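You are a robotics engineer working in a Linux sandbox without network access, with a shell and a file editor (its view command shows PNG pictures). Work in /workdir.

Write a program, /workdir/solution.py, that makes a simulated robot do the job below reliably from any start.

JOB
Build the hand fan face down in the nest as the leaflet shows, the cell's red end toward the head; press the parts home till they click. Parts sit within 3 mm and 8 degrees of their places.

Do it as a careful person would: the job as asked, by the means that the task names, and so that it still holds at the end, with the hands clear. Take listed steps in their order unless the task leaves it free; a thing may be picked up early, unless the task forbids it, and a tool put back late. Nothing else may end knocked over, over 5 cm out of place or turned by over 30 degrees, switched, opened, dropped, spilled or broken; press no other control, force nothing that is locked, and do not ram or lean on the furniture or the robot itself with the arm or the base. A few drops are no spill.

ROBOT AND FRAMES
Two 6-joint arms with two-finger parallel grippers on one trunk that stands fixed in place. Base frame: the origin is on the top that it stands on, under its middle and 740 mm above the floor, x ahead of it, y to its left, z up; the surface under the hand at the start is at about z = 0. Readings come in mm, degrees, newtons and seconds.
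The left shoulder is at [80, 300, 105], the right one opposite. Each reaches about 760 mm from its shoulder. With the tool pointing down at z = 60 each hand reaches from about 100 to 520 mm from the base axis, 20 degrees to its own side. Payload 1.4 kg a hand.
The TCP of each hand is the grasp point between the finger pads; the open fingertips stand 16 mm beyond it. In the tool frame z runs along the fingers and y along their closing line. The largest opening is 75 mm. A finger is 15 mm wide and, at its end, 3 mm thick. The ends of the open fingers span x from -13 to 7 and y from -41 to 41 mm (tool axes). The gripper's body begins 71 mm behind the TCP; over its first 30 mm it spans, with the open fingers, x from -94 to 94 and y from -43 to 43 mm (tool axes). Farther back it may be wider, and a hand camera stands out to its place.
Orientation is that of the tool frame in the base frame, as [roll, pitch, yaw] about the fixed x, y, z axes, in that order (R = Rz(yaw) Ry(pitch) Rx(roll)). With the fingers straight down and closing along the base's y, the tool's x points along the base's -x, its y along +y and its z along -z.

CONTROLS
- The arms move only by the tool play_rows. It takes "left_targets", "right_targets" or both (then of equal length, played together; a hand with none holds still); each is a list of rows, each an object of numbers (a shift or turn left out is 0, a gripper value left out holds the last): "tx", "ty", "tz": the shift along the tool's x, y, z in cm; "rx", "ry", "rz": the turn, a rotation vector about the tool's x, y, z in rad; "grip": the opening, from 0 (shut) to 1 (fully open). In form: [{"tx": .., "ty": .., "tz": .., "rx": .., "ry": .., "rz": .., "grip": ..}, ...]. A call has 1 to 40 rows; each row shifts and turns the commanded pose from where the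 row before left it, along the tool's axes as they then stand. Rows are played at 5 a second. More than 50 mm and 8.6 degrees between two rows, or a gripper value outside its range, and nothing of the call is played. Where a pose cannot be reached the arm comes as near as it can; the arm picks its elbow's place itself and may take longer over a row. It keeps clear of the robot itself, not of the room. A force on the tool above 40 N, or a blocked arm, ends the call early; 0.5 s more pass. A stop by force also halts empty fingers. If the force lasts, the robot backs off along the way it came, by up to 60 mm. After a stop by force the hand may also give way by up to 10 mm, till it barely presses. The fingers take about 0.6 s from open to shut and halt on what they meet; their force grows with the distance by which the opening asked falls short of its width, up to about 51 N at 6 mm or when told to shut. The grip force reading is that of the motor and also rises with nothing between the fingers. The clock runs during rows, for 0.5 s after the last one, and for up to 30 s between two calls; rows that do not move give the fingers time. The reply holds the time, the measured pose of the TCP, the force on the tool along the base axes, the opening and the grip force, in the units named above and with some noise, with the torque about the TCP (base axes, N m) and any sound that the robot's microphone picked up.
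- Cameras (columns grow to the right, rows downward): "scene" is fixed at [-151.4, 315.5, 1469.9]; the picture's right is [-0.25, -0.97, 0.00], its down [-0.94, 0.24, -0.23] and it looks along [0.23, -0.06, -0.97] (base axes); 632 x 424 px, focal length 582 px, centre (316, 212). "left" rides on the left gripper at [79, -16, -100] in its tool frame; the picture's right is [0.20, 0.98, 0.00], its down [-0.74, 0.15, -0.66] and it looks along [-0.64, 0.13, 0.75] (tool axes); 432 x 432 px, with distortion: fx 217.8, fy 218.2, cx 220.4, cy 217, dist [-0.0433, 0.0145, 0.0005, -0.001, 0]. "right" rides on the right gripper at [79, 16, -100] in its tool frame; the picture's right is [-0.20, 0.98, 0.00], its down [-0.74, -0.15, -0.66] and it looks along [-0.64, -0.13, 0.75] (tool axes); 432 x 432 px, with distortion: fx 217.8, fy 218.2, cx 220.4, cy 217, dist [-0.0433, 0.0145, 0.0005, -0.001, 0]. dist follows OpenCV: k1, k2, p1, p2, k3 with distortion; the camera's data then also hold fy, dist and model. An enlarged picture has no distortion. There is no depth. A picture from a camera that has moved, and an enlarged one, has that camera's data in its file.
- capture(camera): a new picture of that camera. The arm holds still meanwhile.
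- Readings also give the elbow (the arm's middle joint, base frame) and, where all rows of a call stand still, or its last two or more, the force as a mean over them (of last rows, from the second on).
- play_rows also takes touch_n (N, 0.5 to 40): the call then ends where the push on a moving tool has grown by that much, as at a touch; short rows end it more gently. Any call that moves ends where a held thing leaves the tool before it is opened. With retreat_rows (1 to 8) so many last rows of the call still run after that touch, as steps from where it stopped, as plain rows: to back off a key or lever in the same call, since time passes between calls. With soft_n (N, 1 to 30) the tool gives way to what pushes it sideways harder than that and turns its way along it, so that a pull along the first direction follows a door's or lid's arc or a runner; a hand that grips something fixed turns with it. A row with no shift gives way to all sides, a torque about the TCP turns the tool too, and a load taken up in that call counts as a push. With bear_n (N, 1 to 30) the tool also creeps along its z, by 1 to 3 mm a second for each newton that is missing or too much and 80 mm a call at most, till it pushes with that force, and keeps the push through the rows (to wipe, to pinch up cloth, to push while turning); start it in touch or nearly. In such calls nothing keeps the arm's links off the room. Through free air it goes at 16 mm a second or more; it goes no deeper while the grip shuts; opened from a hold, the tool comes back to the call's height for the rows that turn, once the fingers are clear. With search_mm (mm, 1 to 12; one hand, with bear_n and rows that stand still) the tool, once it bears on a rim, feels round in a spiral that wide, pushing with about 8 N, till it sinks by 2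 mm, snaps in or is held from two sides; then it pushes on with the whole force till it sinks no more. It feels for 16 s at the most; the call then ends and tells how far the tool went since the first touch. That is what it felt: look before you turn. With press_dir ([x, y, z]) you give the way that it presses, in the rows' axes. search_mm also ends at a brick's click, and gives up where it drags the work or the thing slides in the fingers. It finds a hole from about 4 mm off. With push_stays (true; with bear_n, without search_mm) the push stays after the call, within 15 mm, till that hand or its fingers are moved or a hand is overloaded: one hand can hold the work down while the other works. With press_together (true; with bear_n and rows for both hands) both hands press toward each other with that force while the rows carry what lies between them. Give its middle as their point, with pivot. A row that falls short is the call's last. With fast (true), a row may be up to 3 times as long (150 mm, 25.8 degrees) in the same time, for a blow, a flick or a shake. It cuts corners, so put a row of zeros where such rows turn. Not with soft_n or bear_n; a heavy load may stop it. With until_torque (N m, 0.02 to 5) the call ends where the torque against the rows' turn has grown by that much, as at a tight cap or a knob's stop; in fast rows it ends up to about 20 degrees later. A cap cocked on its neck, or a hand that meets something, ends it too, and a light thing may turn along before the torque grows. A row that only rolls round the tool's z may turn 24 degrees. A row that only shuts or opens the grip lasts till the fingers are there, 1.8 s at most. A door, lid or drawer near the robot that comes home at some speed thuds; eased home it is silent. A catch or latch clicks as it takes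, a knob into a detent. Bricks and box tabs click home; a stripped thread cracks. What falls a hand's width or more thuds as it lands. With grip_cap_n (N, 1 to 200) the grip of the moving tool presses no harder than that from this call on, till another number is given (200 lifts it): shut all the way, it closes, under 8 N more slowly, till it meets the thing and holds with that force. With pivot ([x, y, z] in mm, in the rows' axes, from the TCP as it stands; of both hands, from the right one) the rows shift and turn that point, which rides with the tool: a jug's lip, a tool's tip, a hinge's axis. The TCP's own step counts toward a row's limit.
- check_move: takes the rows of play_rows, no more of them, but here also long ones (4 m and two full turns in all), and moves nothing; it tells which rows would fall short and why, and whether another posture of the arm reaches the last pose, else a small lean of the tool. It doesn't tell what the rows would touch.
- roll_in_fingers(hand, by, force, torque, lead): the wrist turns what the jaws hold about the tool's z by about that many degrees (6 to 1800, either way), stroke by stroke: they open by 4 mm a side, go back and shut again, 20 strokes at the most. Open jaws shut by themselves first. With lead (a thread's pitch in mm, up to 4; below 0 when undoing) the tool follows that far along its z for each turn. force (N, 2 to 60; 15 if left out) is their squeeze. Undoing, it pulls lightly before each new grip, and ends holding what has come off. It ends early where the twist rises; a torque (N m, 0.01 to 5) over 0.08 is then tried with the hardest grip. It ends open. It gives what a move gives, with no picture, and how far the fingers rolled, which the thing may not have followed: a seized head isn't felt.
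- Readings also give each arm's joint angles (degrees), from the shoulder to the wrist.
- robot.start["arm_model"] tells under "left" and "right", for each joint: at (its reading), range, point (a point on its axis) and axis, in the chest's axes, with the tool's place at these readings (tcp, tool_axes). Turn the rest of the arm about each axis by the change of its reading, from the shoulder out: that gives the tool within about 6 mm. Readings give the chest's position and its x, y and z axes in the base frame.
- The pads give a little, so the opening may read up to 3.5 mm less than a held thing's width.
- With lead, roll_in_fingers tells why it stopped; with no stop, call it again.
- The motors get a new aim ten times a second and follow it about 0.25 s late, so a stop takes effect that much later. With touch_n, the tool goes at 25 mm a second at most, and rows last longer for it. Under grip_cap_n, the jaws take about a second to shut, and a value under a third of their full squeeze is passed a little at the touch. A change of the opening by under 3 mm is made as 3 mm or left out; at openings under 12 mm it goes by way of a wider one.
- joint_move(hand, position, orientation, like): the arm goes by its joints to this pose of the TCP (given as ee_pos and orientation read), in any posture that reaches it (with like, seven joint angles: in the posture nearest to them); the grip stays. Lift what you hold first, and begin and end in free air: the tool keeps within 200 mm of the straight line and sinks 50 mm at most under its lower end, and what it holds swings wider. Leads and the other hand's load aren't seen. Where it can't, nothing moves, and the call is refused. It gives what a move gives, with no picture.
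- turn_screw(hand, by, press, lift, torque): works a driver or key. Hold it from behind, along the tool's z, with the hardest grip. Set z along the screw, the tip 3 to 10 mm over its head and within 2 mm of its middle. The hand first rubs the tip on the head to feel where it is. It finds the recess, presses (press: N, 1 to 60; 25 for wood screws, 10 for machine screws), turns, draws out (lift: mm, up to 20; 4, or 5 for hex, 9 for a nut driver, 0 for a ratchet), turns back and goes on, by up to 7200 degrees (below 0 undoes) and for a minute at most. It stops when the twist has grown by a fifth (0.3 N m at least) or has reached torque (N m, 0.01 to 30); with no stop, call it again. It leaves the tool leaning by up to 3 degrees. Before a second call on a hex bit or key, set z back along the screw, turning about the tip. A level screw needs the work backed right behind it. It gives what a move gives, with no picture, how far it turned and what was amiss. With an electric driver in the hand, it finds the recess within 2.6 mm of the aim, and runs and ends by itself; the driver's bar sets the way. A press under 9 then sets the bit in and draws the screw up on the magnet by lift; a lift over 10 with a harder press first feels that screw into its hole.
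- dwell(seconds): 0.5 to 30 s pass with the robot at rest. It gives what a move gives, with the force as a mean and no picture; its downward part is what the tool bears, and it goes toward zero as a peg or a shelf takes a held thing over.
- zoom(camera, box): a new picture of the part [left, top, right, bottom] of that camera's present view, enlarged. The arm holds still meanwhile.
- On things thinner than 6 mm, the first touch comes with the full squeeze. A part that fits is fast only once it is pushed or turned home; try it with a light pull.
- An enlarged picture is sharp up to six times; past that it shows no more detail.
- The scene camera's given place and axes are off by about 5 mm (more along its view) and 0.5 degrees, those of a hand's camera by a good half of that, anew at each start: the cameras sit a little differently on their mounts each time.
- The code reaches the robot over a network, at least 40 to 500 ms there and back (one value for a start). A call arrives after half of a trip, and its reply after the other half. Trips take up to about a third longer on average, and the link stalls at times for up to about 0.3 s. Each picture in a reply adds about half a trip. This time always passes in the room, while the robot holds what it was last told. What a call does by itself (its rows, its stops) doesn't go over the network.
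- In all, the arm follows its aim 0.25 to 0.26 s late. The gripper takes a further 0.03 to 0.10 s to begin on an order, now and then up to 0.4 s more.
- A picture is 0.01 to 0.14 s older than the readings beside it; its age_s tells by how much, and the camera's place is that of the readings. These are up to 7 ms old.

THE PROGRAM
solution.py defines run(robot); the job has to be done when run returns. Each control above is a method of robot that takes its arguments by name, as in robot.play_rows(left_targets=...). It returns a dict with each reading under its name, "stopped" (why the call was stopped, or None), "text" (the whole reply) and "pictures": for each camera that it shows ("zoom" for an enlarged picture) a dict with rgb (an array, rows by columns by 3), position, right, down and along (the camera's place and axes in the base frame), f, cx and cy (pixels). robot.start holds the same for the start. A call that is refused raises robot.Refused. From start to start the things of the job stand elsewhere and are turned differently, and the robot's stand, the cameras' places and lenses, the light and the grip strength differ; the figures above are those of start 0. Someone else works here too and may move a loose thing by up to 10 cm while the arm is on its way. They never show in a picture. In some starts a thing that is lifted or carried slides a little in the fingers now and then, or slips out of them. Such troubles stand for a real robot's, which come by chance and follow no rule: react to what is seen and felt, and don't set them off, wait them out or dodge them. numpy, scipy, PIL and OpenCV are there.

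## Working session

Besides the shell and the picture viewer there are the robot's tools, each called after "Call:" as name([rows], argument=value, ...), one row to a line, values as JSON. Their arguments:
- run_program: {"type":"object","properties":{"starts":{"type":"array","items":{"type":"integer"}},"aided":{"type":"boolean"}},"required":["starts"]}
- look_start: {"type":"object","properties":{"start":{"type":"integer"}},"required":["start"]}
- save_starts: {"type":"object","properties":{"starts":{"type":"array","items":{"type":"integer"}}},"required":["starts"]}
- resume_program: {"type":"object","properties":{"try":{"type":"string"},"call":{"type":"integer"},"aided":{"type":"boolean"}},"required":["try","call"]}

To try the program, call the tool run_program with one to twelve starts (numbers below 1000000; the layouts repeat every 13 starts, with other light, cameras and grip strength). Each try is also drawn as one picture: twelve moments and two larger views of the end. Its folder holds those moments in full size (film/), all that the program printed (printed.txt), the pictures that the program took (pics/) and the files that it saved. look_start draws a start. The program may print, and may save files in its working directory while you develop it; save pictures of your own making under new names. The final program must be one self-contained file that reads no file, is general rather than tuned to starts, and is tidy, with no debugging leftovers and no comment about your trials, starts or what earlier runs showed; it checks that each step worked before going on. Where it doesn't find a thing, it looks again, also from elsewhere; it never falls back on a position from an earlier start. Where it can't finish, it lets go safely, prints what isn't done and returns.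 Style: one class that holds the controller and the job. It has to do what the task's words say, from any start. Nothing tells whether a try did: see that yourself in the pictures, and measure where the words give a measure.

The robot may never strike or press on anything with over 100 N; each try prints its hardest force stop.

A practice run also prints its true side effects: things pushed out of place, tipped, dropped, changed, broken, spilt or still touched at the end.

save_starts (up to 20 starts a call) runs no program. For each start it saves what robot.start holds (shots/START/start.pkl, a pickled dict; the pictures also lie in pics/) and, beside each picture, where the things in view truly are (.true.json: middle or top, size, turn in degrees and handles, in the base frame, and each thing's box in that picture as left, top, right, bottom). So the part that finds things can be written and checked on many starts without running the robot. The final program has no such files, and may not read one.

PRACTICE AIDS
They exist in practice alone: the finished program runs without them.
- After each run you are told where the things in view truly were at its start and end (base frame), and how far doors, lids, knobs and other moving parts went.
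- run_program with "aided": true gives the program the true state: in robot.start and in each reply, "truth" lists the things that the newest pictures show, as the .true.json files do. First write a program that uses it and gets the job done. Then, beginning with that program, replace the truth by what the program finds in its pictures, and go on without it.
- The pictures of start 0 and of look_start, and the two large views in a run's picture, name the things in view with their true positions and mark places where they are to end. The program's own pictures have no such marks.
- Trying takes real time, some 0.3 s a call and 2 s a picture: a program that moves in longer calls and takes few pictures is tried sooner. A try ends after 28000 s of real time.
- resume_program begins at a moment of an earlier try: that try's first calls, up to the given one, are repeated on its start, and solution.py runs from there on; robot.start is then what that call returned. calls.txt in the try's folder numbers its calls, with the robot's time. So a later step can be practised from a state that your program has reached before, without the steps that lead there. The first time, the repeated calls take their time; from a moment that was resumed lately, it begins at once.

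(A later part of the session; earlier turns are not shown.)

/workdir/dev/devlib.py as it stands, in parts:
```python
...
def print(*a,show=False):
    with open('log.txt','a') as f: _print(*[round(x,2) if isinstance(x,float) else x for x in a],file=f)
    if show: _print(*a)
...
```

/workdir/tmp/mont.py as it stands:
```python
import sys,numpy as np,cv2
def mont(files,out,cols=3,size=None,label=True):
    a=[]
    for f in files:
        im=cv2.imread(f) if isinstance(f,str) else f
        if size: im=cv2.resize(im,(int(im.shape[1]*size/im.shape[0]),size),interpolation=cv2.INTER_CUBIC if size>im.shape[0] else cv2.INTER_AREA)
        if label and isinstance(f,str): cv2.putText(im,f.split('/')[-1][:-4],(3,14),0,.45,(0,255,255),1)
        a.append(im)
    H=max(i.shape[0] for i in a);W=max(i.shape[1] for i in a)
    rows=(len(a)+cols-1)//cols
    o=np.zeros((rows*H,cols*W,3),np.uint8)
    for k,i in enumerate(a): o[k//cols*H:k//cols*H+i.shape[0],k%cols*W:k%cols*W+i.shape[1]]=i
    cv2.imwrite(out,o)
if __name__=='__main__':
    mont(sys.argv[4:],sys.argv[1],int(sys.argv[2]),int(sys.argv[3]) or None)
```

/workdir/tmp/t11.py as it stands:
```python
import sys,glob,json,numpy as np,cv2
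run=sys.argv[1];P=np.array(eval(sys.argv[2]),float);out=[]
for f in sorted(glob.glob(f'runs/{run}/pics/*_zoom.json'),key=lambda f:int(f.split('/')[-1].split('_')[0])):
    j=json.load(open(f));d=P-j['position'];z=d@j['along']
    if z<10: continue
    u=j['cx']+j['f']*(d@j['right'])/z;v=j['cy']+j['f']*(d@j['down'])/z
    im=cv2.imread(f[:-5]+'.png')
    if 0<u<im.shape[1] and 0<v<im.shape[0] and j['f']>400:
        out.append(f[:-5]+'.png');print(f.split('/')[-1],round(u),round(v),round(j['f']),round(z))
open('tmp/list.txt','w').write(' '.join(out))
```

View /workdir/tmp/m.png

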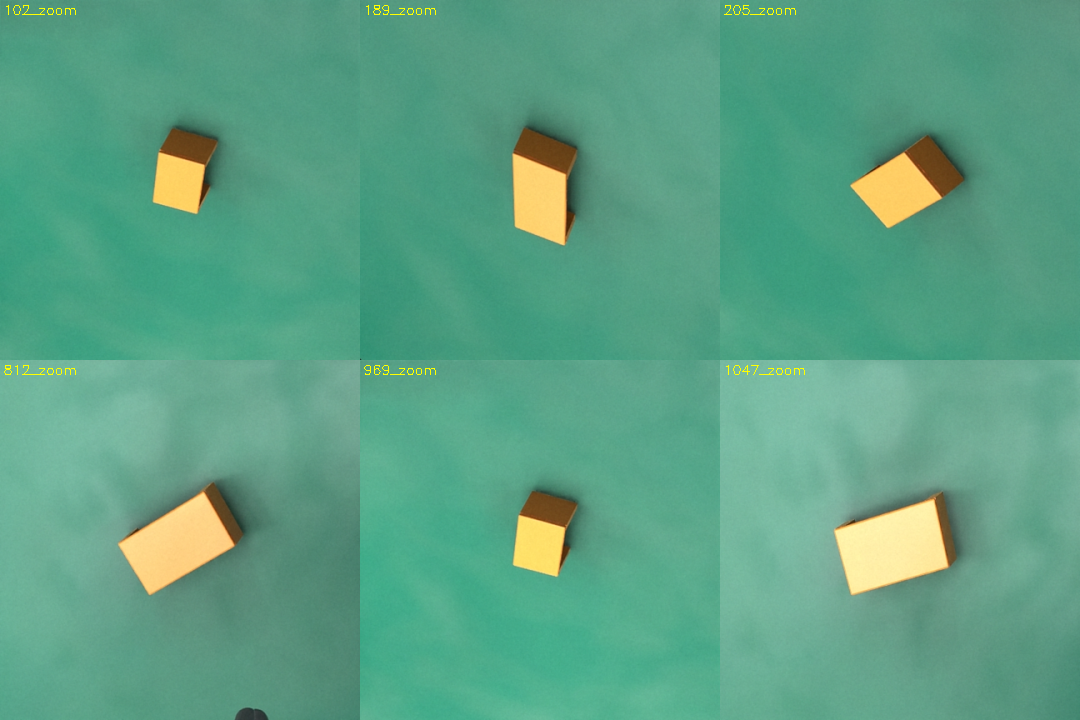

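```bash
cd /workdir && python3 - <<'E'
import cv2
for n,(u,v) in {102:(215,225),189:(218,228),205:(200,228),812:(215,215),969:(215,222),1047:(205,222)}.items():
    b,g,r=map(int,cv2.imread(f'runs/092_start110/pics/{n}_zoom.png')[v,u]);print(n,r,g,b,r-max(g,b),0.1*(r+g+b+30))
E
python3 tmp/t11.py 092_start117 "[175,329,14]"; tail -120 runs/092_start117/calls.txt | tr '\n' ';'
```

```text
102 254 209 97 45 59.0
189 254 211 114 43 60.900000000000006
205 254 207 100 47 59.1
812 253 209 131 44 62.300000000000004
969 255 224 106 31 61.5
1047 254 238 168 16 69.0
006_zoom.json 262 229 562 1142
007_zoom.json 178 288 1751 1142
033_zoom.json 379 326 402 254
044_zoom.json 264 1 462 202
064_zoom.json 297 261 470 403
068_zoom.json 277 269 679 492
072_zoom.json 237 320 558 399
076_zoom.json 318 268 624 432
080_zoom.json 334 246 492 329
083_zoom.json 351 194 673 431
087_zoom.json 367 190 611 393
091_zoom.json 373 140 482 301
123_zoom.json 229 212 1112 196
125_zoom.json 34 2 1245 196
659_zoom.json 198 216 992 158
678_zoom.json 213 216 1280 198
703_zoom.json 262 183 1130 185
713_zoom.json 237 208 1286 205
540 779.1 s play_rows;541 783.1 s play_rows;542 784.2 s play_rows;543 784.5 s zoom;544 786.3 s play_rows;545 787.7 s play_rows;546 788.9 s play_rows;547 790.1 s play_rows;548 791.8 s play_rows;549 792.8 s play_rows;550 793.1 s zoom;551 795.1 s play_rows;552 796.1 s play_rows;553 796.5 s zoom;554 798.7 s play_rows;555 799.9 s play_rows;556 801.5 s play_rows;557 802.5 s play_rows;558 804.3 s play_rows;559 805.6 s play_rows;560 809.4 s play_rows;561 810.4 s play_rows;562 810.8 s zoom;563 812.6 s play_rows;564 814.0 s play_rows;565 815.2 s play_rows;566 816.5 s play_rows;567 817.6 s play_rows;568 819.3 s play_rows;569 820.3 s play_rows;570 820.6 s zoom;571 823.7 s play_rows;572 824.7 s play_rows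;573 825.0 s zoom;574 827.5 s play_rows;575 828.5 s play_rows;576 828.8 s zoom;577 831.2 s play_rows;578 832.4 s play_rows;579 833.6 s play_rows;580 834.8 s play_rows;581 836.0 s play_rows;582 837.2 s play_rows;583 838.4 s play_rows;584 839.7 s play_rows;585 840.9 s play_rows;586 842.5 s play_rows;587 844.0 s play_rows;588 845.6 s play_rows;589 847.2 s play_rows;590 848.4 s play_rows;591 849.4 s play_rows;592 849.7 s zoom;593 853.0 s play_rows;594 854.3 s play_rows;595 855.7 s play_rows;596 857.3 s play_rows;597 858.7 s play_rows;598 860.1 s play_rows;599 861.5 s play_rows;600 863.1 s play_rows;601 864.8 s play_rows;602 866.2 s play_rows;603 869.8 s play_rows;604 870.8 s play_rows;605 871.1 s zoom;606 873.3 s play_rows;607 874.5 s play_rows;608 875.7 s play_rows;609 876.9 s play_rows;610 878.1 s play_rows;611 879.3 s play_rows;612 880.5 s play_rows;613 881.8 s play_rows;614 883.0 s play_rows;615 884.2 s play_rows;616 885.8 s play_rows;617 887.8 s play_rows;618 889.0 s play_rows;619 890.0 s play_rows;620 890.3 s zoom;621 891.5 s play_rows;622 891.9 s zoom;623 894.3 s play_rows;624 894.6 s zoom;625 896.2 s play_rows;626 896.5 s zoom;627 898.1 s play_rows;628 898.4 s zoom;629 902.8 s play_rows;630 903.8 s play_rows;631 904.8 s play_rows;632 905.1 s zoom;633 906.4 s play_rows;634 906.7 s zoom;635 908.2 s play_rows;636 908.5 s zoom;637 912.9 s play_rows;638 913.9 s play_rows;639 914.9 s play_rows;640 915.2 s zoom;641 916.5 s play_rows;642 916.8 s zoom;643 919.3 s play_rows;644 920.3 s play_rows;645 921.3 s play_rows;646 921.6 s zoom;647 922.9 s play_rows;648 923.2 s zoom;649 924.8 s play_rows;650 925.1 s zoom;651 926.7 s play_rows;652 927.0 s zoom;653 930.8 s play_rows;654 931.8 s play_rows;655 932.8 s play_rows;656 933.1 s zoom;657 934.4 s play_rows;658 934.7 s zoom;659 942.2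 s play_rows;
```

```bash
cd /workdir && cat src/g_plan.py src/h_move.py
```

```text
    # ------------------------------------------------------------ choosing hand and grasp

    def comfort(self, arm, T, opening, slack=0):
        """How much room the arm has at a pose: 0 where it cannot be taken, 1 where there is plenty.

        The slack (mm) is taken off the margins that are kept from the robot's own limits."""
        q = joint_angles(arm.build, T)
        over = self.eased(arm, raised(T, 45))
        joints = min(room_in_joints(arm, q), room_in_joints(arm, over))
        if joints < 2.5:
            return 0
        near = min(room_from_self(arm, q, opening), room_from_self(arm, over, opening)) + slack
        if near < 4:
            return 0
        body = next((share for margin, share in ((21, 1), (12, 0.8), (6, 0.4))
                     if self.body_room(arm, q, T, opening, margin) + slack > 6), 0)
        tips = body and next((share for margin, share in ((6, 1), (3, 0.9), (1, 0.5))
                              if self.finger_room(T, opening, margin) > 1), 0)
        failures = sum(np.abs(offset(T, F) * [1, 1, 1, 40, 40, 40]).max() < 10 for F in self.failed)
        return 0.5 ** failures * body * tips * min(1, near / 15) * min(1, 0.6 + joints / 25) * (1 - abs(q[5]) / 900)

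    def best_turn(self, arm, part, T, grasp, opening):
        """The most comfortable of the poses that look the same as T, for this grasp."""
        turns = part.turns if upright(T) else [np.eye(4)]
        return max(((self.comfort(arm, T @ S @ grasp.pose, opening), T @ S) for S in turns), key=lambda o: o[0])

    def seat_of(self, part):
        return self.built[part.host] @ pose(part.seat)

    def puts(self, part):
        """Hands and grasps that can bring the part to its seat, with their comfort and the seat's turn."""
        self.remap(without=(part.name, "nest"))
        options = [(arm, grasp, *self.best_turn(arm, part, self.nest @ self.seat_of(part), grasp, grasp.width + 5))
                   for arm in self.arms for grasp in part.grasps]
        self.remap(without=(part.name,))
        return [(arm, grasp, ease * (1 - grasp.lean / 60), seat) for arm, grasp, ease, seat in options if ease]

    def direct(self, part, T, puts):
        """The best way from the pose T straight into the seat."""
        options = [SimpleNamespace(ease=ease * pick, part=part, arm=arm, grasp=grasp, start=start,
                                   seat=inv(self.nest) @ seat)
                   for arm, grasp, ease, seat in puts if upright(T)
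                   for pick, start in [self.best_turn(arm, part, T, grasp, grasp.opening)] if pick]
        return max(options, key=lambda o: o.ease, default=None)

    def free_spots(self, part, origin):
        """Bare places on the mat for a part, the handiest first."""
        bare = ndimage.binary_closing(self.mat, iterations=8) & (self.maps[0][::MAT_CELL, ::MAT_CELL] < 0)
        room = ndimage.distance_transform_edt(bare)[::5, ::5] * MAT_CELL - part.radius
        points = mat_points()[::5, ::5]
        merit = np.minimum(room, 40) * 6 - np.abs(np.linalg.norm(points[..., :2] - self.arms[0].base, axis=-1) - 260)
        merit -= 0.3 * sum(np.linalg.norm(points - T[:3, 3], axis=-1) for T in (origin, self.nest))
        return points[room > 12][np.argsort(-merit[room > 12])]

    def carries(self, part, T):
        """Sets of grasps that move a part lying at T, each with the poses in which it is then let go and rests."""
        standing = part.rests[0]
        if upright(T) or len(part.rests) == 1:
            straight_down = [grasp for grasp in (*part.grasps, *part.handles) if not grasp.lean]
            leaned = [leaning(grasp, lean) for grasp in straight_down for lean in (0, 15, -15, 28, -28, 36)]
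            ways = [(leaned, standing, standing)]
        else:
            ways = [(part.raisers, spin("x", 26), standing), (part.shifters, part.rests[1], part.rests[1])]
        return ways + [([narrowed(grasp) for grasp in grasps], held, rest) for grasps, held, rest in ways]

    def picks(self, part, T, grasps):
        """The ways to take the part at T with one of the grasps, the best first."""
        ways = [SimpleNamespace(ease=ease * (1 - grasp.lean / 90), part=part, arm=arm, grasp=grasp, start=start,
                                seat=None)
                for arm in self.arms for grasp in grasps
                for ease, start in [self.best_turn(arm, part, T, grasp, grasp.opening)] if ease]
        return sorted(ways, key=lambda way: -way.ease)

    def relay(self, part, T, puts):
        """The best way to a spot on the mat from which the part gets on: upright, or in reach of a good grasp."""
        for grasps, held, rest in self.carries(part, T):
            for way in self.picks(part, T, grasps)[:6]:
                if self.choose_spot(part, way, held, rest, puts):
                    return way
        return None

    def choose_spot(self, part, way, held, rest, puts):
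        """Adds to a way the pose in which the part is let go and the one in which it comes to rest."""
        options = []
        tips = apply(held @ way.grasp.pose, both_fingers(way.grasp.opening))
        lift = max(-apply(held, part.shape.V)[:, 2].min(), 0.6 - tips[:, 2].min())
        for spot in self.free_spots(part, way.start):
            if len(options) > 25:
                break
            for a in range(0, 360, 30):
                place = pose(spot) @ spin("z", a) @ pose([*-apply(rest, part.middle)[:2], 0])
                low = raised(place @ held, lift)
                ease = self.comfort(way.arm, low @ way.grasp.pose, way.grasp.opening)
                if ease > 0.5 and upright(rest):
                    onward = self.direct(part, place @ rest, puts)
                    options += [(ease * onward.ease, low, place @ rest)] if onward else []
                elif ease > 0.5:
                    onward = max(self.comfort(self.arms[0], place @ rest @ grasp.pose, grasp.opening)
                                 for grasp in part.raisers)
                    options += [(ease * onward, low, place @ rest)] if onward else []
        if options:
            _, way.low, way.rest = max(options, key=lambda o: o[0])
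        return bool(options)

    def fallen_in(self, part, T, puts):
        """The way for a part that already lies about in its seat, if it does."""
        for arm, grasp, _, seat in sorted(puts, key=lambda put: -put[2]):
            for S in part.turns:
                miss = offset(seat, T @ S)
                if np.linalg.norm(miss[:2]) < 4 and miss[2] < 8 and abs(np.degrees(miss[5])) < 9:
                    del self.places[part.name]
                    return SimpleNamespace(ease=1, part=part, arm=arm, grasp=grasp, start=None,
                                           seat=inv(self.nest) @ seat)
        return None

    def plan(self, part):
        """The best next way for a loose part, if a grasp reaches it."""
        puts, T = self.puts(part), self.places[part.name]
        way = self.fallen_in(part, T, puts) or self.direct(part, T, puts)
        if way is None or way.ease < 0.12:
            way = self.relay(part, T, puts) or way
        self.remap()
        return way

    def pointings(self, arm, point, leans, asides):
        """Poses that set a shut hand's lowest corner on a point, each with that corner."""
        tips = grid([0, -6.3, 6.5], [0], [TIP])
        for lean, aside, roll in grid(leans, asides, range(-90, 91, 30)):
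            T = self.post(arm, self.bearing(arm, point), 0, 0, lean) @ spin("x", aside) @ spin("z", roll)
            corner = tips[np.argmin(np.round(tips @ T[2, :3] / 2))]
            T[:3, 3] += point - apply(T, corner)
            yield T, corner

    def ways_off(self, part, T):
        """Shifts along the mat that bring a part within reach of a grasp, the best first."""
        V, gains = apply(T, part.shape.V), []
        for shift in [rot("z", a) @ [length, 0, 0] for a in range(0, 360, 20) for length in (40, 75)]:
            if max(self.maps[0][cells(V + share * shift)].max() for share in np.arange(0.15, 1.21, 0.15)) < 1:
                ways = self.picks(part, pose(shift) @ T, self.carries(part, T)[-1][0])
                gains += [(way.ease / (shift @ shift), shift) for way in ways[:1]]
        return [shift for _, shift in sorted(gains, key=lambda gain: -gain[0])]

    def plan_nudge(self, part):
        """A push that brings a part within reach of a grasp: hand, first pose, corner and shift.

        The fingertips start low and well behind the part or, where there is no room for that, closer and higher."""
        T, shut, angles = self.places[part.name], both_fingers(0), range(-60, 61, 15)
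        V, middle, maps = apply(T, part.shape.V), apply(T, part.middle), self.maps
        self.remap(without=(part.name,))
        shifts, best = self.ways_off(part, T)[:12], [0]
        for gap, height, margin in ((12, 2, 3), (5, middle[2], 1), (1, 1.4 * middle[2], 0)):
            for shift in shifts:
                point = np.append((middle + unit(shift) * (((V - middle) @ unit(shift)).min() - gap))[:2], height)
                options = [(-P[2, 2] * min(self.comfort(arm, pose(share * shift) @ P, 0, 2) for share in (0, 0.5, 1)),
                            arm, P, corner, 1.2 * shift)
                           for arm in self.arms for P, corner in self.pointings(arm, point, angles, angles)
                           if headroom(maps[margin], apply(P, shut)) > 0 and self.comfort(arm, P, 0, 2)]
                best = max([best, *options], key=lambda option: option[0])
                if best[0] > 0.25:
                    break
            if best[0] > 0.25:
                break
        self.remap()
        if not best[0]:
            raise RuntimeError("no grasp reaches the " + part.name)
        return best[1:]

    # ------------------------------------------------------------ taking and setting down

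    def sight(self, arm, part, T):
        """The pose of a loose part in a close look, if it still lies about at T."""
        view = self.look(arm, apply(T, part.middle), part.radius + 14)
        self.keep(view, "sight " + part.name) #D
        poses = [pose(T[:3, 3] + [0, 0, h], rot("z", a) @ T[:3, :3]) for a in (-4, 0, 4) for h in (-2, 1, 4)]
        tilt = 0.5 if part.fell is None else 3
        screens = self.fixed() * (part.fell is None)
        seen = self.locate(view, part, poses, 12, (4, 4, 2, tilt, tilt, 4), screens)
        if seen.met < 0.38:
            print("  sight failed", seen.met) #D
            return None
        expected = pose([*seen.T[:2, 3], T[2, 3]], rot("z", heading(seen.T @ inv(T))) @ T[:3, :3])
        free = seen.T[2, 3] - T[2, 3] #D
        seen = fit([(view, part.shape)], seen.T, (4, 4, 1.2, tilt, tilt, 4), 0.4, screens, expected)
        print("  sight", offset(T, seen.T) * [1, 1, 1, 57, 57, 57], seen.met, "r", np.linalg.norm(seen.T[:2, 3] - arm.base), "free z", free) #D
        return seen.T

    def regard(self, load, view, sigma):
        """Updates the pose of the held part from a picture, allowing for its having slid between the pads."""
        shape, hand = load.part.shape, self.hand(load.arm)
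        expected, cell = hand @ load.pose, max(0.5, 1.3 * shape.gleam)
        mirroring = [(gripper(load.arm.width, 1 + 2 * shape.gleam), hand)] * (shape.gleam > 0)
        guesses = [expected] + search(view, shape, [expected], 2 * sigma[0] + 0.5, cell, mirroring, keep=2)
        seen = held = best_fit(view, shape, guesses, spread_of(sigma, hand), 0.6, mirroring, expected, bloom=0.1)
        slid = held #D
        if held.met < 0.65:
            slides = [hand @ pose([0, 0, TIP - 3 + z]) @ spin("y", a) @ pose([0, 0, 3 - TIP]) @ load.pose
                      for z in np.arange(-3, min(8, self.depth_of(load, np.eye(4))), 1.5) for a in range(-42, 43, 6)]
            slid = best_fit(view, shape, search(view, shape, slides, 0.6, cell, mirroring),
                            spread_of((0.6, 0.2, 1, 1, 4, 1.5), hand), 0.8, mirroring, bloom=0.1)
            seen = likelier(held, slid, 0.15)
        before = load.pose #D
        load.unseen = 0 if seen.met > 0.2 else load.unseen + 1
        if seen.met > 0.33:
            load.pose = inv(hand) @ seen.T
        print("  in hand", offset(before, load.pose) * [1, 1, 1, 57, 57, 57], held.met, held.gain, slid.met, slid.gain, "SLID" if seen is not held else "") #D

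    def look_at_load(self, load, more):
        return self.look(load.arm, apply(self.hand(load.arm) @ load.pose, load.part.middle), load.part.radius + more)

    def depth_of(self, way, T):
        """How far the fingertips reach below the top of the part at T."""
        return apply(T, way.part.shape.V)[:, 2].max() - apply(T @ way.grasp.pose, [0, 0, TIP])[2] + way.grasp.lean / 9

    def pick(self, way):
        """Goes to a loose part, takes a close look and takes it."""
        arm, part = way.arm, way.part
        self.failed.append(way.start @ way.grasp.pose)
        self.grip(arm, way.grasp.opening)
        self.travel(arm, raised(way.start @ way.grasp.pose, self.depth_of(way, way.start) + 18))
        seen = self.sight(arm, part, way.start)
        if seen is None:
            self.forget(part, way.start[:3, 3])
            raise RuntimeError("the %s is no longer where it was" % part.name)
        self.take(way, seen, 22)
        self.failed.pop()

    def take(self, way, T, lift):
        """Lowers the open fingers round the part at T, grips it and lifts it."""
        arm, part, grasp = way.arm, way.part, way.grasp
        goal = T @ grasp.pose
        above = raised(goal, self.depth_of(way, T) + 3)
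        self.slide(arm, above)
        self.settle(arm, above, within=(2, 0.7, 0.7, 1.5), tries=3)
        self.slide(arm, raised(goal, 1), 6)
        self.settle(arm, goal, within=(0.35, 0.6, 0.6, 2), tries=5)
        before = self.hand(arm)
        there = np.linalg.norm(offset(goal, before)[:3]) < 3
        if there:
            self.grip(arm, 0, grasp.squeeze)
        print("  grip", arm.width, grasp.width, "off", offset(goal, before)[:3], offset(goal, self.hand(arm))[:3]) #D
        if not (there and -5 < arm.width - grasp.width < 2):
            self.let_go(arm, grasp.opening, above[2, 3] - goal[2, 3] + 15)
            self.forget(part, T[:3, 3], T if part.let_in else None)
            raise RuntimeError("the fingers missed the " + part.name)
        way.pose, way.width, way.unseen = pose([0, 0, -0.4]) @ inv(before) @ T, arm.width, 0
        way.pose[1, 3] = inv(grasp.pose)[1, 3]
        arm.load, way.start, part.fell, part.let_in = way, T, None, None
        self.places.pop(part.name, None)
        self.remap()
        self.slide(arm, raised(self.hand(arm), lift), 8)
        view = self.look_at_load(way, 8)
        self.keep(view, "held " + part.name) #D
        self.regard(way, view, (1.5, 0.3, 0.5, 1, 2, 2))

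    def nudge(self, part):
        """Pushes a part out of a tight spot with the shut fingertips, which come and go along their length."""
        arm, start, corner, shift = self.plan_nudge(part)
< truncated lines 259-306 >
...ddle))])
        expected = self.nest @ middle
        guesses = [expected] + search(view, shape, [raised(expected, h) for h in (-2, 0, 2)], 5, 0.7, screens, keep=2)
        seen = best_fit(view, shape, guesses, [1.5, 1.5, 1, 0.25, 0.25, 0.4], 1, screens, expected, 2500)
        print("  nest", offset(expected, seen.T) * [1, 1, 1, 57, 57, 57], seen.met) #D
        nest_pose = work = seen.T @ inv(middle)
        if part.host != "nest":
            parts = joined([(self.things[name].shape, inv(middle) @ T)
                            for name, T in self.built.items() if name != "nest"])
            before = seen.T #D
            seen = fit([(view, parts)], seen.T, [0.5, 0.5, 0.2, 0.1, 0.1, 0.7], 0.7, screens, count=2000)
            print("  work", offset(before, seen.T) * [1, 1, 1, 57, 57, 57], seen.met) #D
            work = seen.T @ inv(middle)
        if part.slot:
            middle, width = part.slot
            work = work @ pose([0, dark_band(view, work @ seat @ pose(middle), width), 0])
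        return nest_pose, work @ seat

    def aim(self, load, aside):
        """Pose of the seat, shifted a little along the hand's axes, as one picture shows it with the held part."""
        arm, part = load.arm, load.part
        view = self.look_at_load(load, 28)
        self.keep(view, "hover " + part.name) #D
        self.regard(load, view, (0.15, 0.1, 0.15, 0.3, 0.5, 0.5))
        _, seat = self.seat_in(view, part, load.seat, [(part.shape, self.hand(arm) @ load.pose)])
        self.drawn(view, [(self.assembly, _), (part.shape, self.hand(arm) @ load.pose)], "hover " + part.name) #D
        return pose([*self.hand(arm)[:2, :2] @ aside, 0]) @ seat

    def lower_in(self, load, seat, aside):
        """One try at lowering the held part into its seat; gives the height above the seat that it came to.

        It passes each entry by the shoulder alone, since every joint that starts to move adds a sideways error.
        A part that had to be taken out again is set in a little further toward the head or the tail."""
        arm, part = load.arm, load.part
        change = (0, 0.4, -0.4)[part.removals % 3]

        def above(height):
            return pose(self.nest[:3, :3] @ [0, shift + change, height]) @ seat @ inv(load.pose)

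        def before(entry):
            return tool_pose(arm.build, self.dipped(arm, joint_angles(arm.build, above(entry - 0.5)), -2.5))

        def gap():
            return (inv(seat) @ self.hand(arm) @ load.pose)[2, 3]
        where = lambda: (inv(pose(seat[:3, 3], self.nest[:3, :3])) @ self.hand(arm) @ load.pose)[:3, 3] #D

        end = max(part.short, part.catch - 0.5)
        for entry, shift in part.entries.items():
            free = entry == max(part.entries)
            if free or gap() > entry + 6:
                self.slide(arm, before(entry), 5)
                seat = self.aim(load, aside)
            self.settle(arm, before(entry), load.pose[:3, 3], tries=8 if free else 5)
            if free:
                sag = arm.sag
            first = where() #D
            self.follow(arm, [self.dipped(arm, self.joints(arm), gap() - max(entry - 2.5, end))])
            print("  start", first, "dipped", where()) #D
        height = np.inf
        while part.slides and end + 1.2 < gap() < height - 0.6:
            height = gap()
            self.settle(arm, above(max(end, height - 3)), load.pose[:3, 3], tries=2)
            print("  slid", where()) #D
        print("  lowered", where(), arm.force) #D
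        height = gap()
        print("  strain", arm.sag - sag) #D
        self.relax(arm, arm.sag - sag)
        print("  relaxed", where(), arm.force) #D
        return height

    def insert(self, load):
        """Brings the held part into its seat, as deep as it goes lightly; tells whether it went in."""
        arm, part = load.arm, load.part
        hover = max(part.entries) + 9
        self.travel(arm, raised(self.nest @ load.seat, hover) @ inv(load.pose))
        self.checkpoint("over " + part.name) #D
        for n, aside in enumerate([(0, 0), (0, 0), (1.1, 0), (-1.1, 0), (0, 0.8), (0, -0.8)]):
            seat = self.aim(load, aside)
            if load.unseen > 1:
                break
            height = self.lower_in(load, seat, aside)
            if height < part.release + 0.2 * n or self.clicks > self.clicks_due():
                self.let_go(arm, load.grasp.width + 6, self.depth_of(load, np.eye(4)) + 10)
                return True
            self.slide(arm, raised(self.hand(arm), hover - height), 5)
        return False

    def clicks_due(self):
        return sum(part.catch > 0 for part in self.parts if part.name in self.built)

    def inspect(self, arm, part, seat):
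        """Poses, as the arm sees them now, of a seat and of the part that should be in it (None if not seen)."""
        view = self.look(arm, apply(self.nest @ seat, part.middle), part.radius + 25)
        nest_pose, seat = self.seat_in(view, part, seat, [(part.shape, self.nest @ seat)])
        screens, cell = [(self.assembly, nest_pose)], max(0.5, 1.3 * part.shape.gleam)
        usual = seat @ part.waits
        flat = best_fit(view, part.shape, [raised(usual, height) for height in (0, 2, 4)], spread_of(part.play, seat),
                        1, screens, usual, bloom=0.1)
        roll, pitch = np.minimum(16, 1000 / np.ptp(part.shape.V, axis=0)[:2])
        tilts = [(0, 0)] + [tilt for share in (-1, -0.5, 0.5, 1) for tilt in ((share * pitch, 0), (0, share * roll))]
        poses = [raised(seat, height) @ spin("xy", tilt) for height in (3, 7) for tilt in tilts]
        askew = best_fit(view, part.shape, search(view, part.shape, poses, 8, cell, screens),
                         [3, 3, 3, 8, 8, 6], 1, screens, bloom=0.1)
        seen = likelier(flat, askew, 0.11)
        T = seen.T if seen.T[2, 3] > seat[2, 3] else at_height(view, part, seen.T, seat[2, 3])
        self.keep(view, "placed " + part.name, seat=seat, nest=nest_pose) #D
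        self.drawn(view, [(self.assembly, nest_pose), (part.shape, seen.T)], "placed " + part.name) #D
        print("  placed", offset(np.eye(4), inv(seat) @ seen.T) * [1, 1, 1, 57, 57, 57], flat.met, flat.gain, askew.met, askew.gain, "ASKEW" if seen is askew else "") #D
        return seat, T if seen.met > 0.27 else None

    def poise(self, arm, part, seat, presses):
        """Brings the fingertips over a part, ready to press it; gives their pose in the seat's frame."""
        self.remap(without=("nest",))
        _, T, hold = max(((*self.best_turn(arm, part, self.nest @ seat, hold, hold.width), hold) for hold in presses),
                         key=lambda o: o[0] - np.linalg.norm(offset(self.hand(arm), o[1] @ o[2].pose)[3:]) / 20)
        self.remap(also=[(part.shape, raised(self.nest @ seat, 4))])
        self.travel(arm, raised(T @ hold.pose, 28))
        self.grip(arm, hold.width)
        return inv(self.nest @ seat) @ T @ hold.pose

    def push(self, arm, goal, most):
        """Presses with the fingertips, harder and harder till it clicks or the force is at its most."""
        self.slide(arm, raised(goal, 5), 5)
        self.settle(arm, raised(goal, 5), within=(1, 0.5, 0.5, 2))
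        self.slide(arm, goal, 3)
        for force in range(4, most + 1, 5):
            borne = self.bear(arm, goal, (0, 0, TIP), force)
            if not borne or self.clicks > self.clicks_due():
                break
        print("  push", force, offset(goal, self.hand(arm))[:3], arm.force) #D
        self.relax(arm)
        self.slide(arm, raised(self.hand(arm), 18), 8)

    def steadying(self, helper):
        """Poses that set a shut hand on the rotor's hub, each with the corner that touches, the best first."""
        hub, options = apply(self.nest @ self.built["rotor"], [0, 0, 16.6]), []
        for T, corner in self.pointings(helper, hub, range(0, 61, 10), range(-40, 41, 10)):
            ease = self.comfort(helper, raised(T, 8), 0)
            if ease:
                room = self.room_beside(helper, arm_points(helper.build, joint_angles(helper.build, T), T, 0))
                options.append((ease * min(room, 35) * -T[2, 2], T, corner))
        return [option[1:] for option in sorted(options, key=lambda o: -o[0])]

    def hold_down(self, helper):
        """Sets the fingertips on the head of the fan, if they can get there, and leaves them pressing lightly."""
        self.grip(helper, 0)
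        for T, corner in self.steadying(helper)[:3]:
            if self.reach(helper, raised(T, 25)):
                self.slide(helper, raised(T, 5), 5)
                self.settle(helper, raised(T, 5), corner, within=(1, 1, 1, 3), tries=3)
                self.slide(helper, T, 3)
                self.bear(helper, T, corner, 6)
                print("  steady", offset(T, self.hand(helper))[:3], helper.force, helper.q) #D
                return True
        return False

    def push_steadied(self, arm, goal, most):
        """Pushes while the other hand holds the head down, since the work would tip about the saddle."""
        helper = self.other(arm)
        arm.bulk = cKDTree(np.vstack([arm_points(arm.build, joint_angles(arm.build, T), T, arm.width)
                                      for T in (self.hand(arm), goal)]))
        try:
            held = self.hold_down(helper)
            self.push(arm, goal, most)
            if held:
                self.relax(helper)
                self.slide(helper, raised(self.hand(helper), 20), 8)
                helper.parked = self.follow(helper, helper.way_back)
        finally:
            arm.bulk = None

    def centre(self, way, seat):
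        """Pinches from all sides, just above the guides, to nudge a part that has stayed on them into the seat."""
        arm, part = way.arm, way.part
        level = raised(seat, max(part.entries) + 0.8 - apply(way.grasp.pose, [0, 0, TIP])[2])
        poses = [level @ S @ way.grasp.pose for S in part.turns]
        for pair in (poses[::2], poses[1::2]):
            T = max(pair, key=lambda T: room_in_joints(arm, joint_angles(arm.build, T)))
            self.grip(arm, way.grasp.width + 12)
            self.travel(arm, raised(T, 22))
            self.slide(arm, raised(T, 1), 6)
            self.settle(arm, T, within=(0.4, 0.4, 0.4, 2))
            self.grip(arm, way.grasp.width + 0.6, 8)
            self.let_go(arm, way.grasp.width + 6, 22)

    def drive_home(self, way):
        """Checks the part in its seat and presses it till it clicks; gives its pose in the nest, if it is home.

        A part that will not go home is taken out again."""
        arm, part = way.arm, way.part
        for n in range(part.pushes + 1):
            press = self.poise(arm, part, way.seat, part.presses[n % len(part.presses)])
            seat, T = self.inspect(arm, part, way.seat)
            clicked = self.clicks > self.clicks_due()
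            if T is None:
                break
            miss = offset(np.eye(4), inv(seat) @ T)
            aside, height = np.linalg.norm(miss[:2] - part.waits[:2, 3]), miss[2]
            tilt = np.degrees(np.linalg.norm(miss[3:5] - rotvec(part.waits)[:2]))
            turned_off = abs(np.degrees(miss[5])) > part.twist and part.period > 15
            down = aside < 1.8 and height < 1.8 and tilt < 5 and not turned_off
            if clicked or down and not part.catch:
                return way.seat @ spin("z", np.degrees(miss[5]))
            if part.short and aside < 5 and n < 2:
                print("centre") #D
                self.centre(way, seat)
            elif aside > part.slop or tilt > (4 if n else 8) or turned_off or n == part.pushes:
                part.removals += 1
                self.grip(arm, way.grasp.width + 6)
                self.take(way, T, max(part.entries) + 10)
                return None
            else:
                push = self.push_steadied if part.overhangs else self.push
                push(arm, seat @ pose(miss[:3]) @ press, (29 if n else 24) if part.catch else 9)
            if self.clicks > self.clicks_due():
                return way.seat @ spin("z", np.degrees(miss[5]))
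        self.forget(part, apply(seat, part.middle), seat)
        raise RuntimeError("the %s is not in its seat" % part.name)

    def advance(self, part):
        """Takes the part a stage further: to a better spot on the mat, or home."""
        way = next((arm.load for arm in self.arms if arm.load), part.let_in)
        if way is None:
            if part.name not in self.places:
                self.seek(part)
            way = self.plan(part)
            if way is None:
                self.nudge(part)
                return
            print("plan", part.name, way.arm.side, "direct" if way.seat is not None else "relay", round(way.ease, 2), way.grasp.lean) #D
            if way.start is not None:
                self.pick(way)
        if way.arm.load and way.seat is not None and not self.insert(way):
            self.lay_aside(way)
        if way.seat is None:
            self.set_down(way)
            return
        part.let_in = way
        home = self.drive_home(way)
        if home is not None:
            self.built[part.name] = home
            self.assembly = joined([(self.assembly, np.eye(4)), (part.shape, home)])
            self.clicks, self.failed = self.clicks_due(), []
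        self.remap()

    def build_in(self, part):
        trouble = "the %s does not go home" % part.name
        part.searches = 0
        for _ in range(12):
            try:
                self.advance(part)
            except (RuntimeError, self.robot.Refused) as error:
                trouble = error
                print("TROUBLE", error) #D
                self.checkpoint("trouble") #D
                self.remap()
            if part.name in self.built:
                self.checkpoint("built " + part.name) #D
                return
        raise RuntimeError(trouble)

    # ------------------------------------------------------------ the whole job

    def withdraw(self, arm):
        """Sets down what the hand still holds and takes the hand out of the way."""
        if arm.load:
            if arm.load.seat is not None:
                self.lay_aside(arm.load)
            self.set_down(arm.load)
        if not arm.parked:
            self.park(arm)

    def run(self):
        try:
            self.get_ready()
            self.checkpoint("ready") #D
            self.survey()
            self.checkpoint("surveyed") #D
            for part in self.parts:
                self.build_in(part)
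        except Exception as error:
            print("Stopped: %s." % error)
            print(__import__("traceback").format_exc()) #D
        for arm in self.arms:
            try:
                self.withdraw(arm)
            except Exception as error:
                print("The %s hand is not clear: %s." % (arm.side, error))
        left = [part.name for part in self.parts if part.name not in self.built]
        print("Not built in: %s." % ", ".join(left) if left else "The fan is built.")
```

```bash
cd /workdir && P=runs/092_start117/pics; ls $P/*.png | sed 's/.*\///' | sort -n | tail -22 | tr '\n' ' '; python3 tmp/mont.py tmp/m.png 4 320 $(ls $P/*.png | sort -t/ -k4 -n | tail -16); sed -n 88,142p src/h_move.py
```

```text
614_zoom.png 623_zoom.png 626_zoom.png 629_zoom.png 645_zoom.png 659_zoom.png 674_zoom.png 676_zoom.png 678_zoom.png 680_zoom.png 682_zoom.png 686_zoom.png 688_zoom.png 690_zoom.png 695_zoom.png 697_zoom.png 701_zoom.png 703_zoom.png 705_zoom.png 707_zoom.png 711_zoom.png 713_zoom.png 
    def nudge(self, part):
        """Pushes a part out of a tight spot with the shut fingertips, which come and go along their length."""
        arm, start, corner, shift = self.plan_nudge(part)
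        print("plan nudge", arm.side, "nudge", 1, start[:3].round(2).tolist(), shift) #D
        T = self.places[part.name]
        self.failed.append(start)
        self.grip(arm, 0)
        back = pose([0, 0, (apply(T, part.shape.V)[:, 2].max() - apply(start, corner)[2] + 17) / start[2, 2]])
        near = start @ pose([0, 0, -4])
        self.travel(arm, start @ back)
        self.forget(part, apply(T, part.middle) + 0.8 * shift)
        self.slide(arm, near, 6)
        self.settle(arm, near, corner, within=(0.7, 1.5, 1.5, 4), tries=3)
        self.slide(arm, start, 3)
        self.slide(arm, pose(shift) @ start, 4)
        self.slide(arm, pose(0.9 * shift) @ start @ back, 8)
        self.remap()

    def let_go(self, arm, width, rise):
        arm.load = None
        self.grip(arm, width)
        self.slide(arm, raised(self.hand(arm), rise), 8)

    def lay_aside(self, load):
        """Chooses a spot on the mat for a part that was meant for its seat."""
        puts, rest = self.puts(load.part), load.part.rests[0]
        self.remap()
        if not self.choose_spot(load.part, load, rest, rest, puts):
            raise RuntimeError("there is no room to set the %s down" % load.part.name)
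        self.failed.append(self.nest @ load.seat @ load.grasp.pose)
        load.seat = None

    def set_down(self, load):
        arm, part = load.arm, load.part
        self.travel(arm, raised(load.low @ inv(load.pose), 18))
        self.regard(load, self.look_at_load(load, 8), (0.15, 0.1, 0.15, 0.3, 0.5, 0.5))
        goal = load.low @ inv(load.pose)
        self.slide(arm, raised(goal, 1.5), 5)
        sag = arm.sag
        self.follow(arm, [self.dipped(arm, self.joints(arm), self.hand(arm)[2, 3] - goal[2, 3] + 0.8)])
        self.relax(arm, arm.sag - sag)
        self.places[part.name] = load.rest
        self.let_go(arm, load.grasp.opening + 4, 30)
        self.remap()

    # ------------------------------------------------------------ fitting parts in

    def seat_in(self, view, part, seat, screens):
        """Poses of the nest and of a seat in it as this picture shows them, whatever is left of the arm's errors."""
        middle = pose(apply(inv(self.nest), ground(view, view.size / 2, 30)))
        shape = joined([(self.assembly, inv(middle))])
        expected = self.nest @ middle
        guesses = [expected] + search(view, shape, [raised(expected, h) for h in (-2, 0, 2)], 5, 0.7, screens, keep=2)
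        seen = best_fit(view, shape, guesses, [1.5, 1.5, 1, 0.25, 0.25, 0.4], 1, screens, expected, 2500)
```

View /workdir/tmp/m.png

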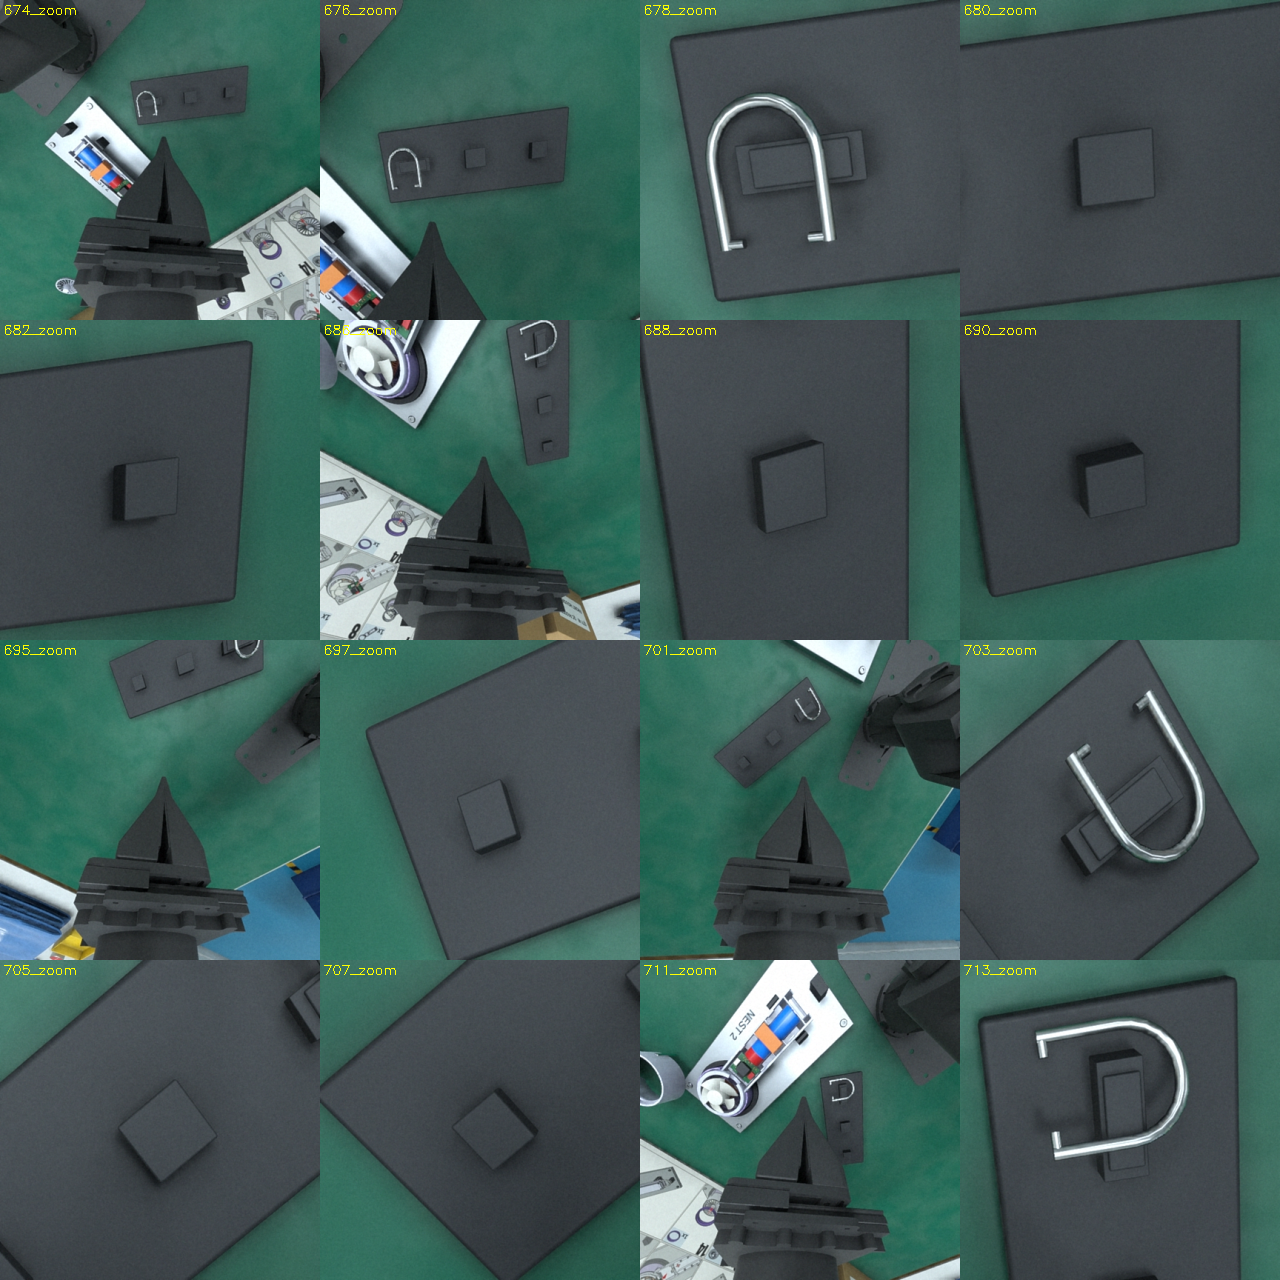

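```bash
cd /workdir && P=runs/092_start117/pics; python3 tmp/mont.py tmp/m.png 3 400 $P/123_zoom.png $P/645_zoom.png $P/659_zoom.png; cat $P/659_zoom.json; echo; cat $P/674_zoom.json; echo; cat $P/123_zoom.json; ls runs/092_start117/film; ls runs | grep -E "start(13|26|39|52|65|78|91|104)$"
```

```text
{"position": [97.4, 363.4, 150.1], "right": [0.3624, 0.932, -0.0063], "down": [0.6982, -0.267, 0.6642], "along": [0.6174, -0.2451, -0.7475], "f": 992.5, "cx": 217.4, "cy": 385.8, "age_s": 0.047}
{"position": [177.6, 344.9, 225.5], "right": [0.639, 0.7692, 0.0023], "down": [0.708, -0.5893, 0.3893], "along": [0.3008, -0.2472, -0.9211], "f": 211.3, "cx": 219.7, "cy": 217.2, "age_s": 0.037}
{"position": [148.5, 268.3, 248.4], "right": [-0.0728, 0.9971, -0.0229], "down": [0.7498, 0.0699, 0.658], "along": [0.6577, 0.0307, -0.7527], "f": 1112.1, "cx": -134.2, "cy": 951.8, "age_s": 0.034}00_0s.png
01_38s.png
02_79s.png
03_118s.png
04_171s.png
05_239s.png
06_297s.png
07_411s.png
08_565s.png
09_702s.png
10_820s.png
11_942s.png
015_start13
032_start13
033_start13
036_start13
039_start26
040_start26
041_start26
042_start26
043_start26
044_start26
046_start26
047_start26
048_start26
049_start39
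050_start26
051_start26
052_start26
055_start52
057_start52
062_start65
076_start78
089_start91
090_start104
091_start104
```

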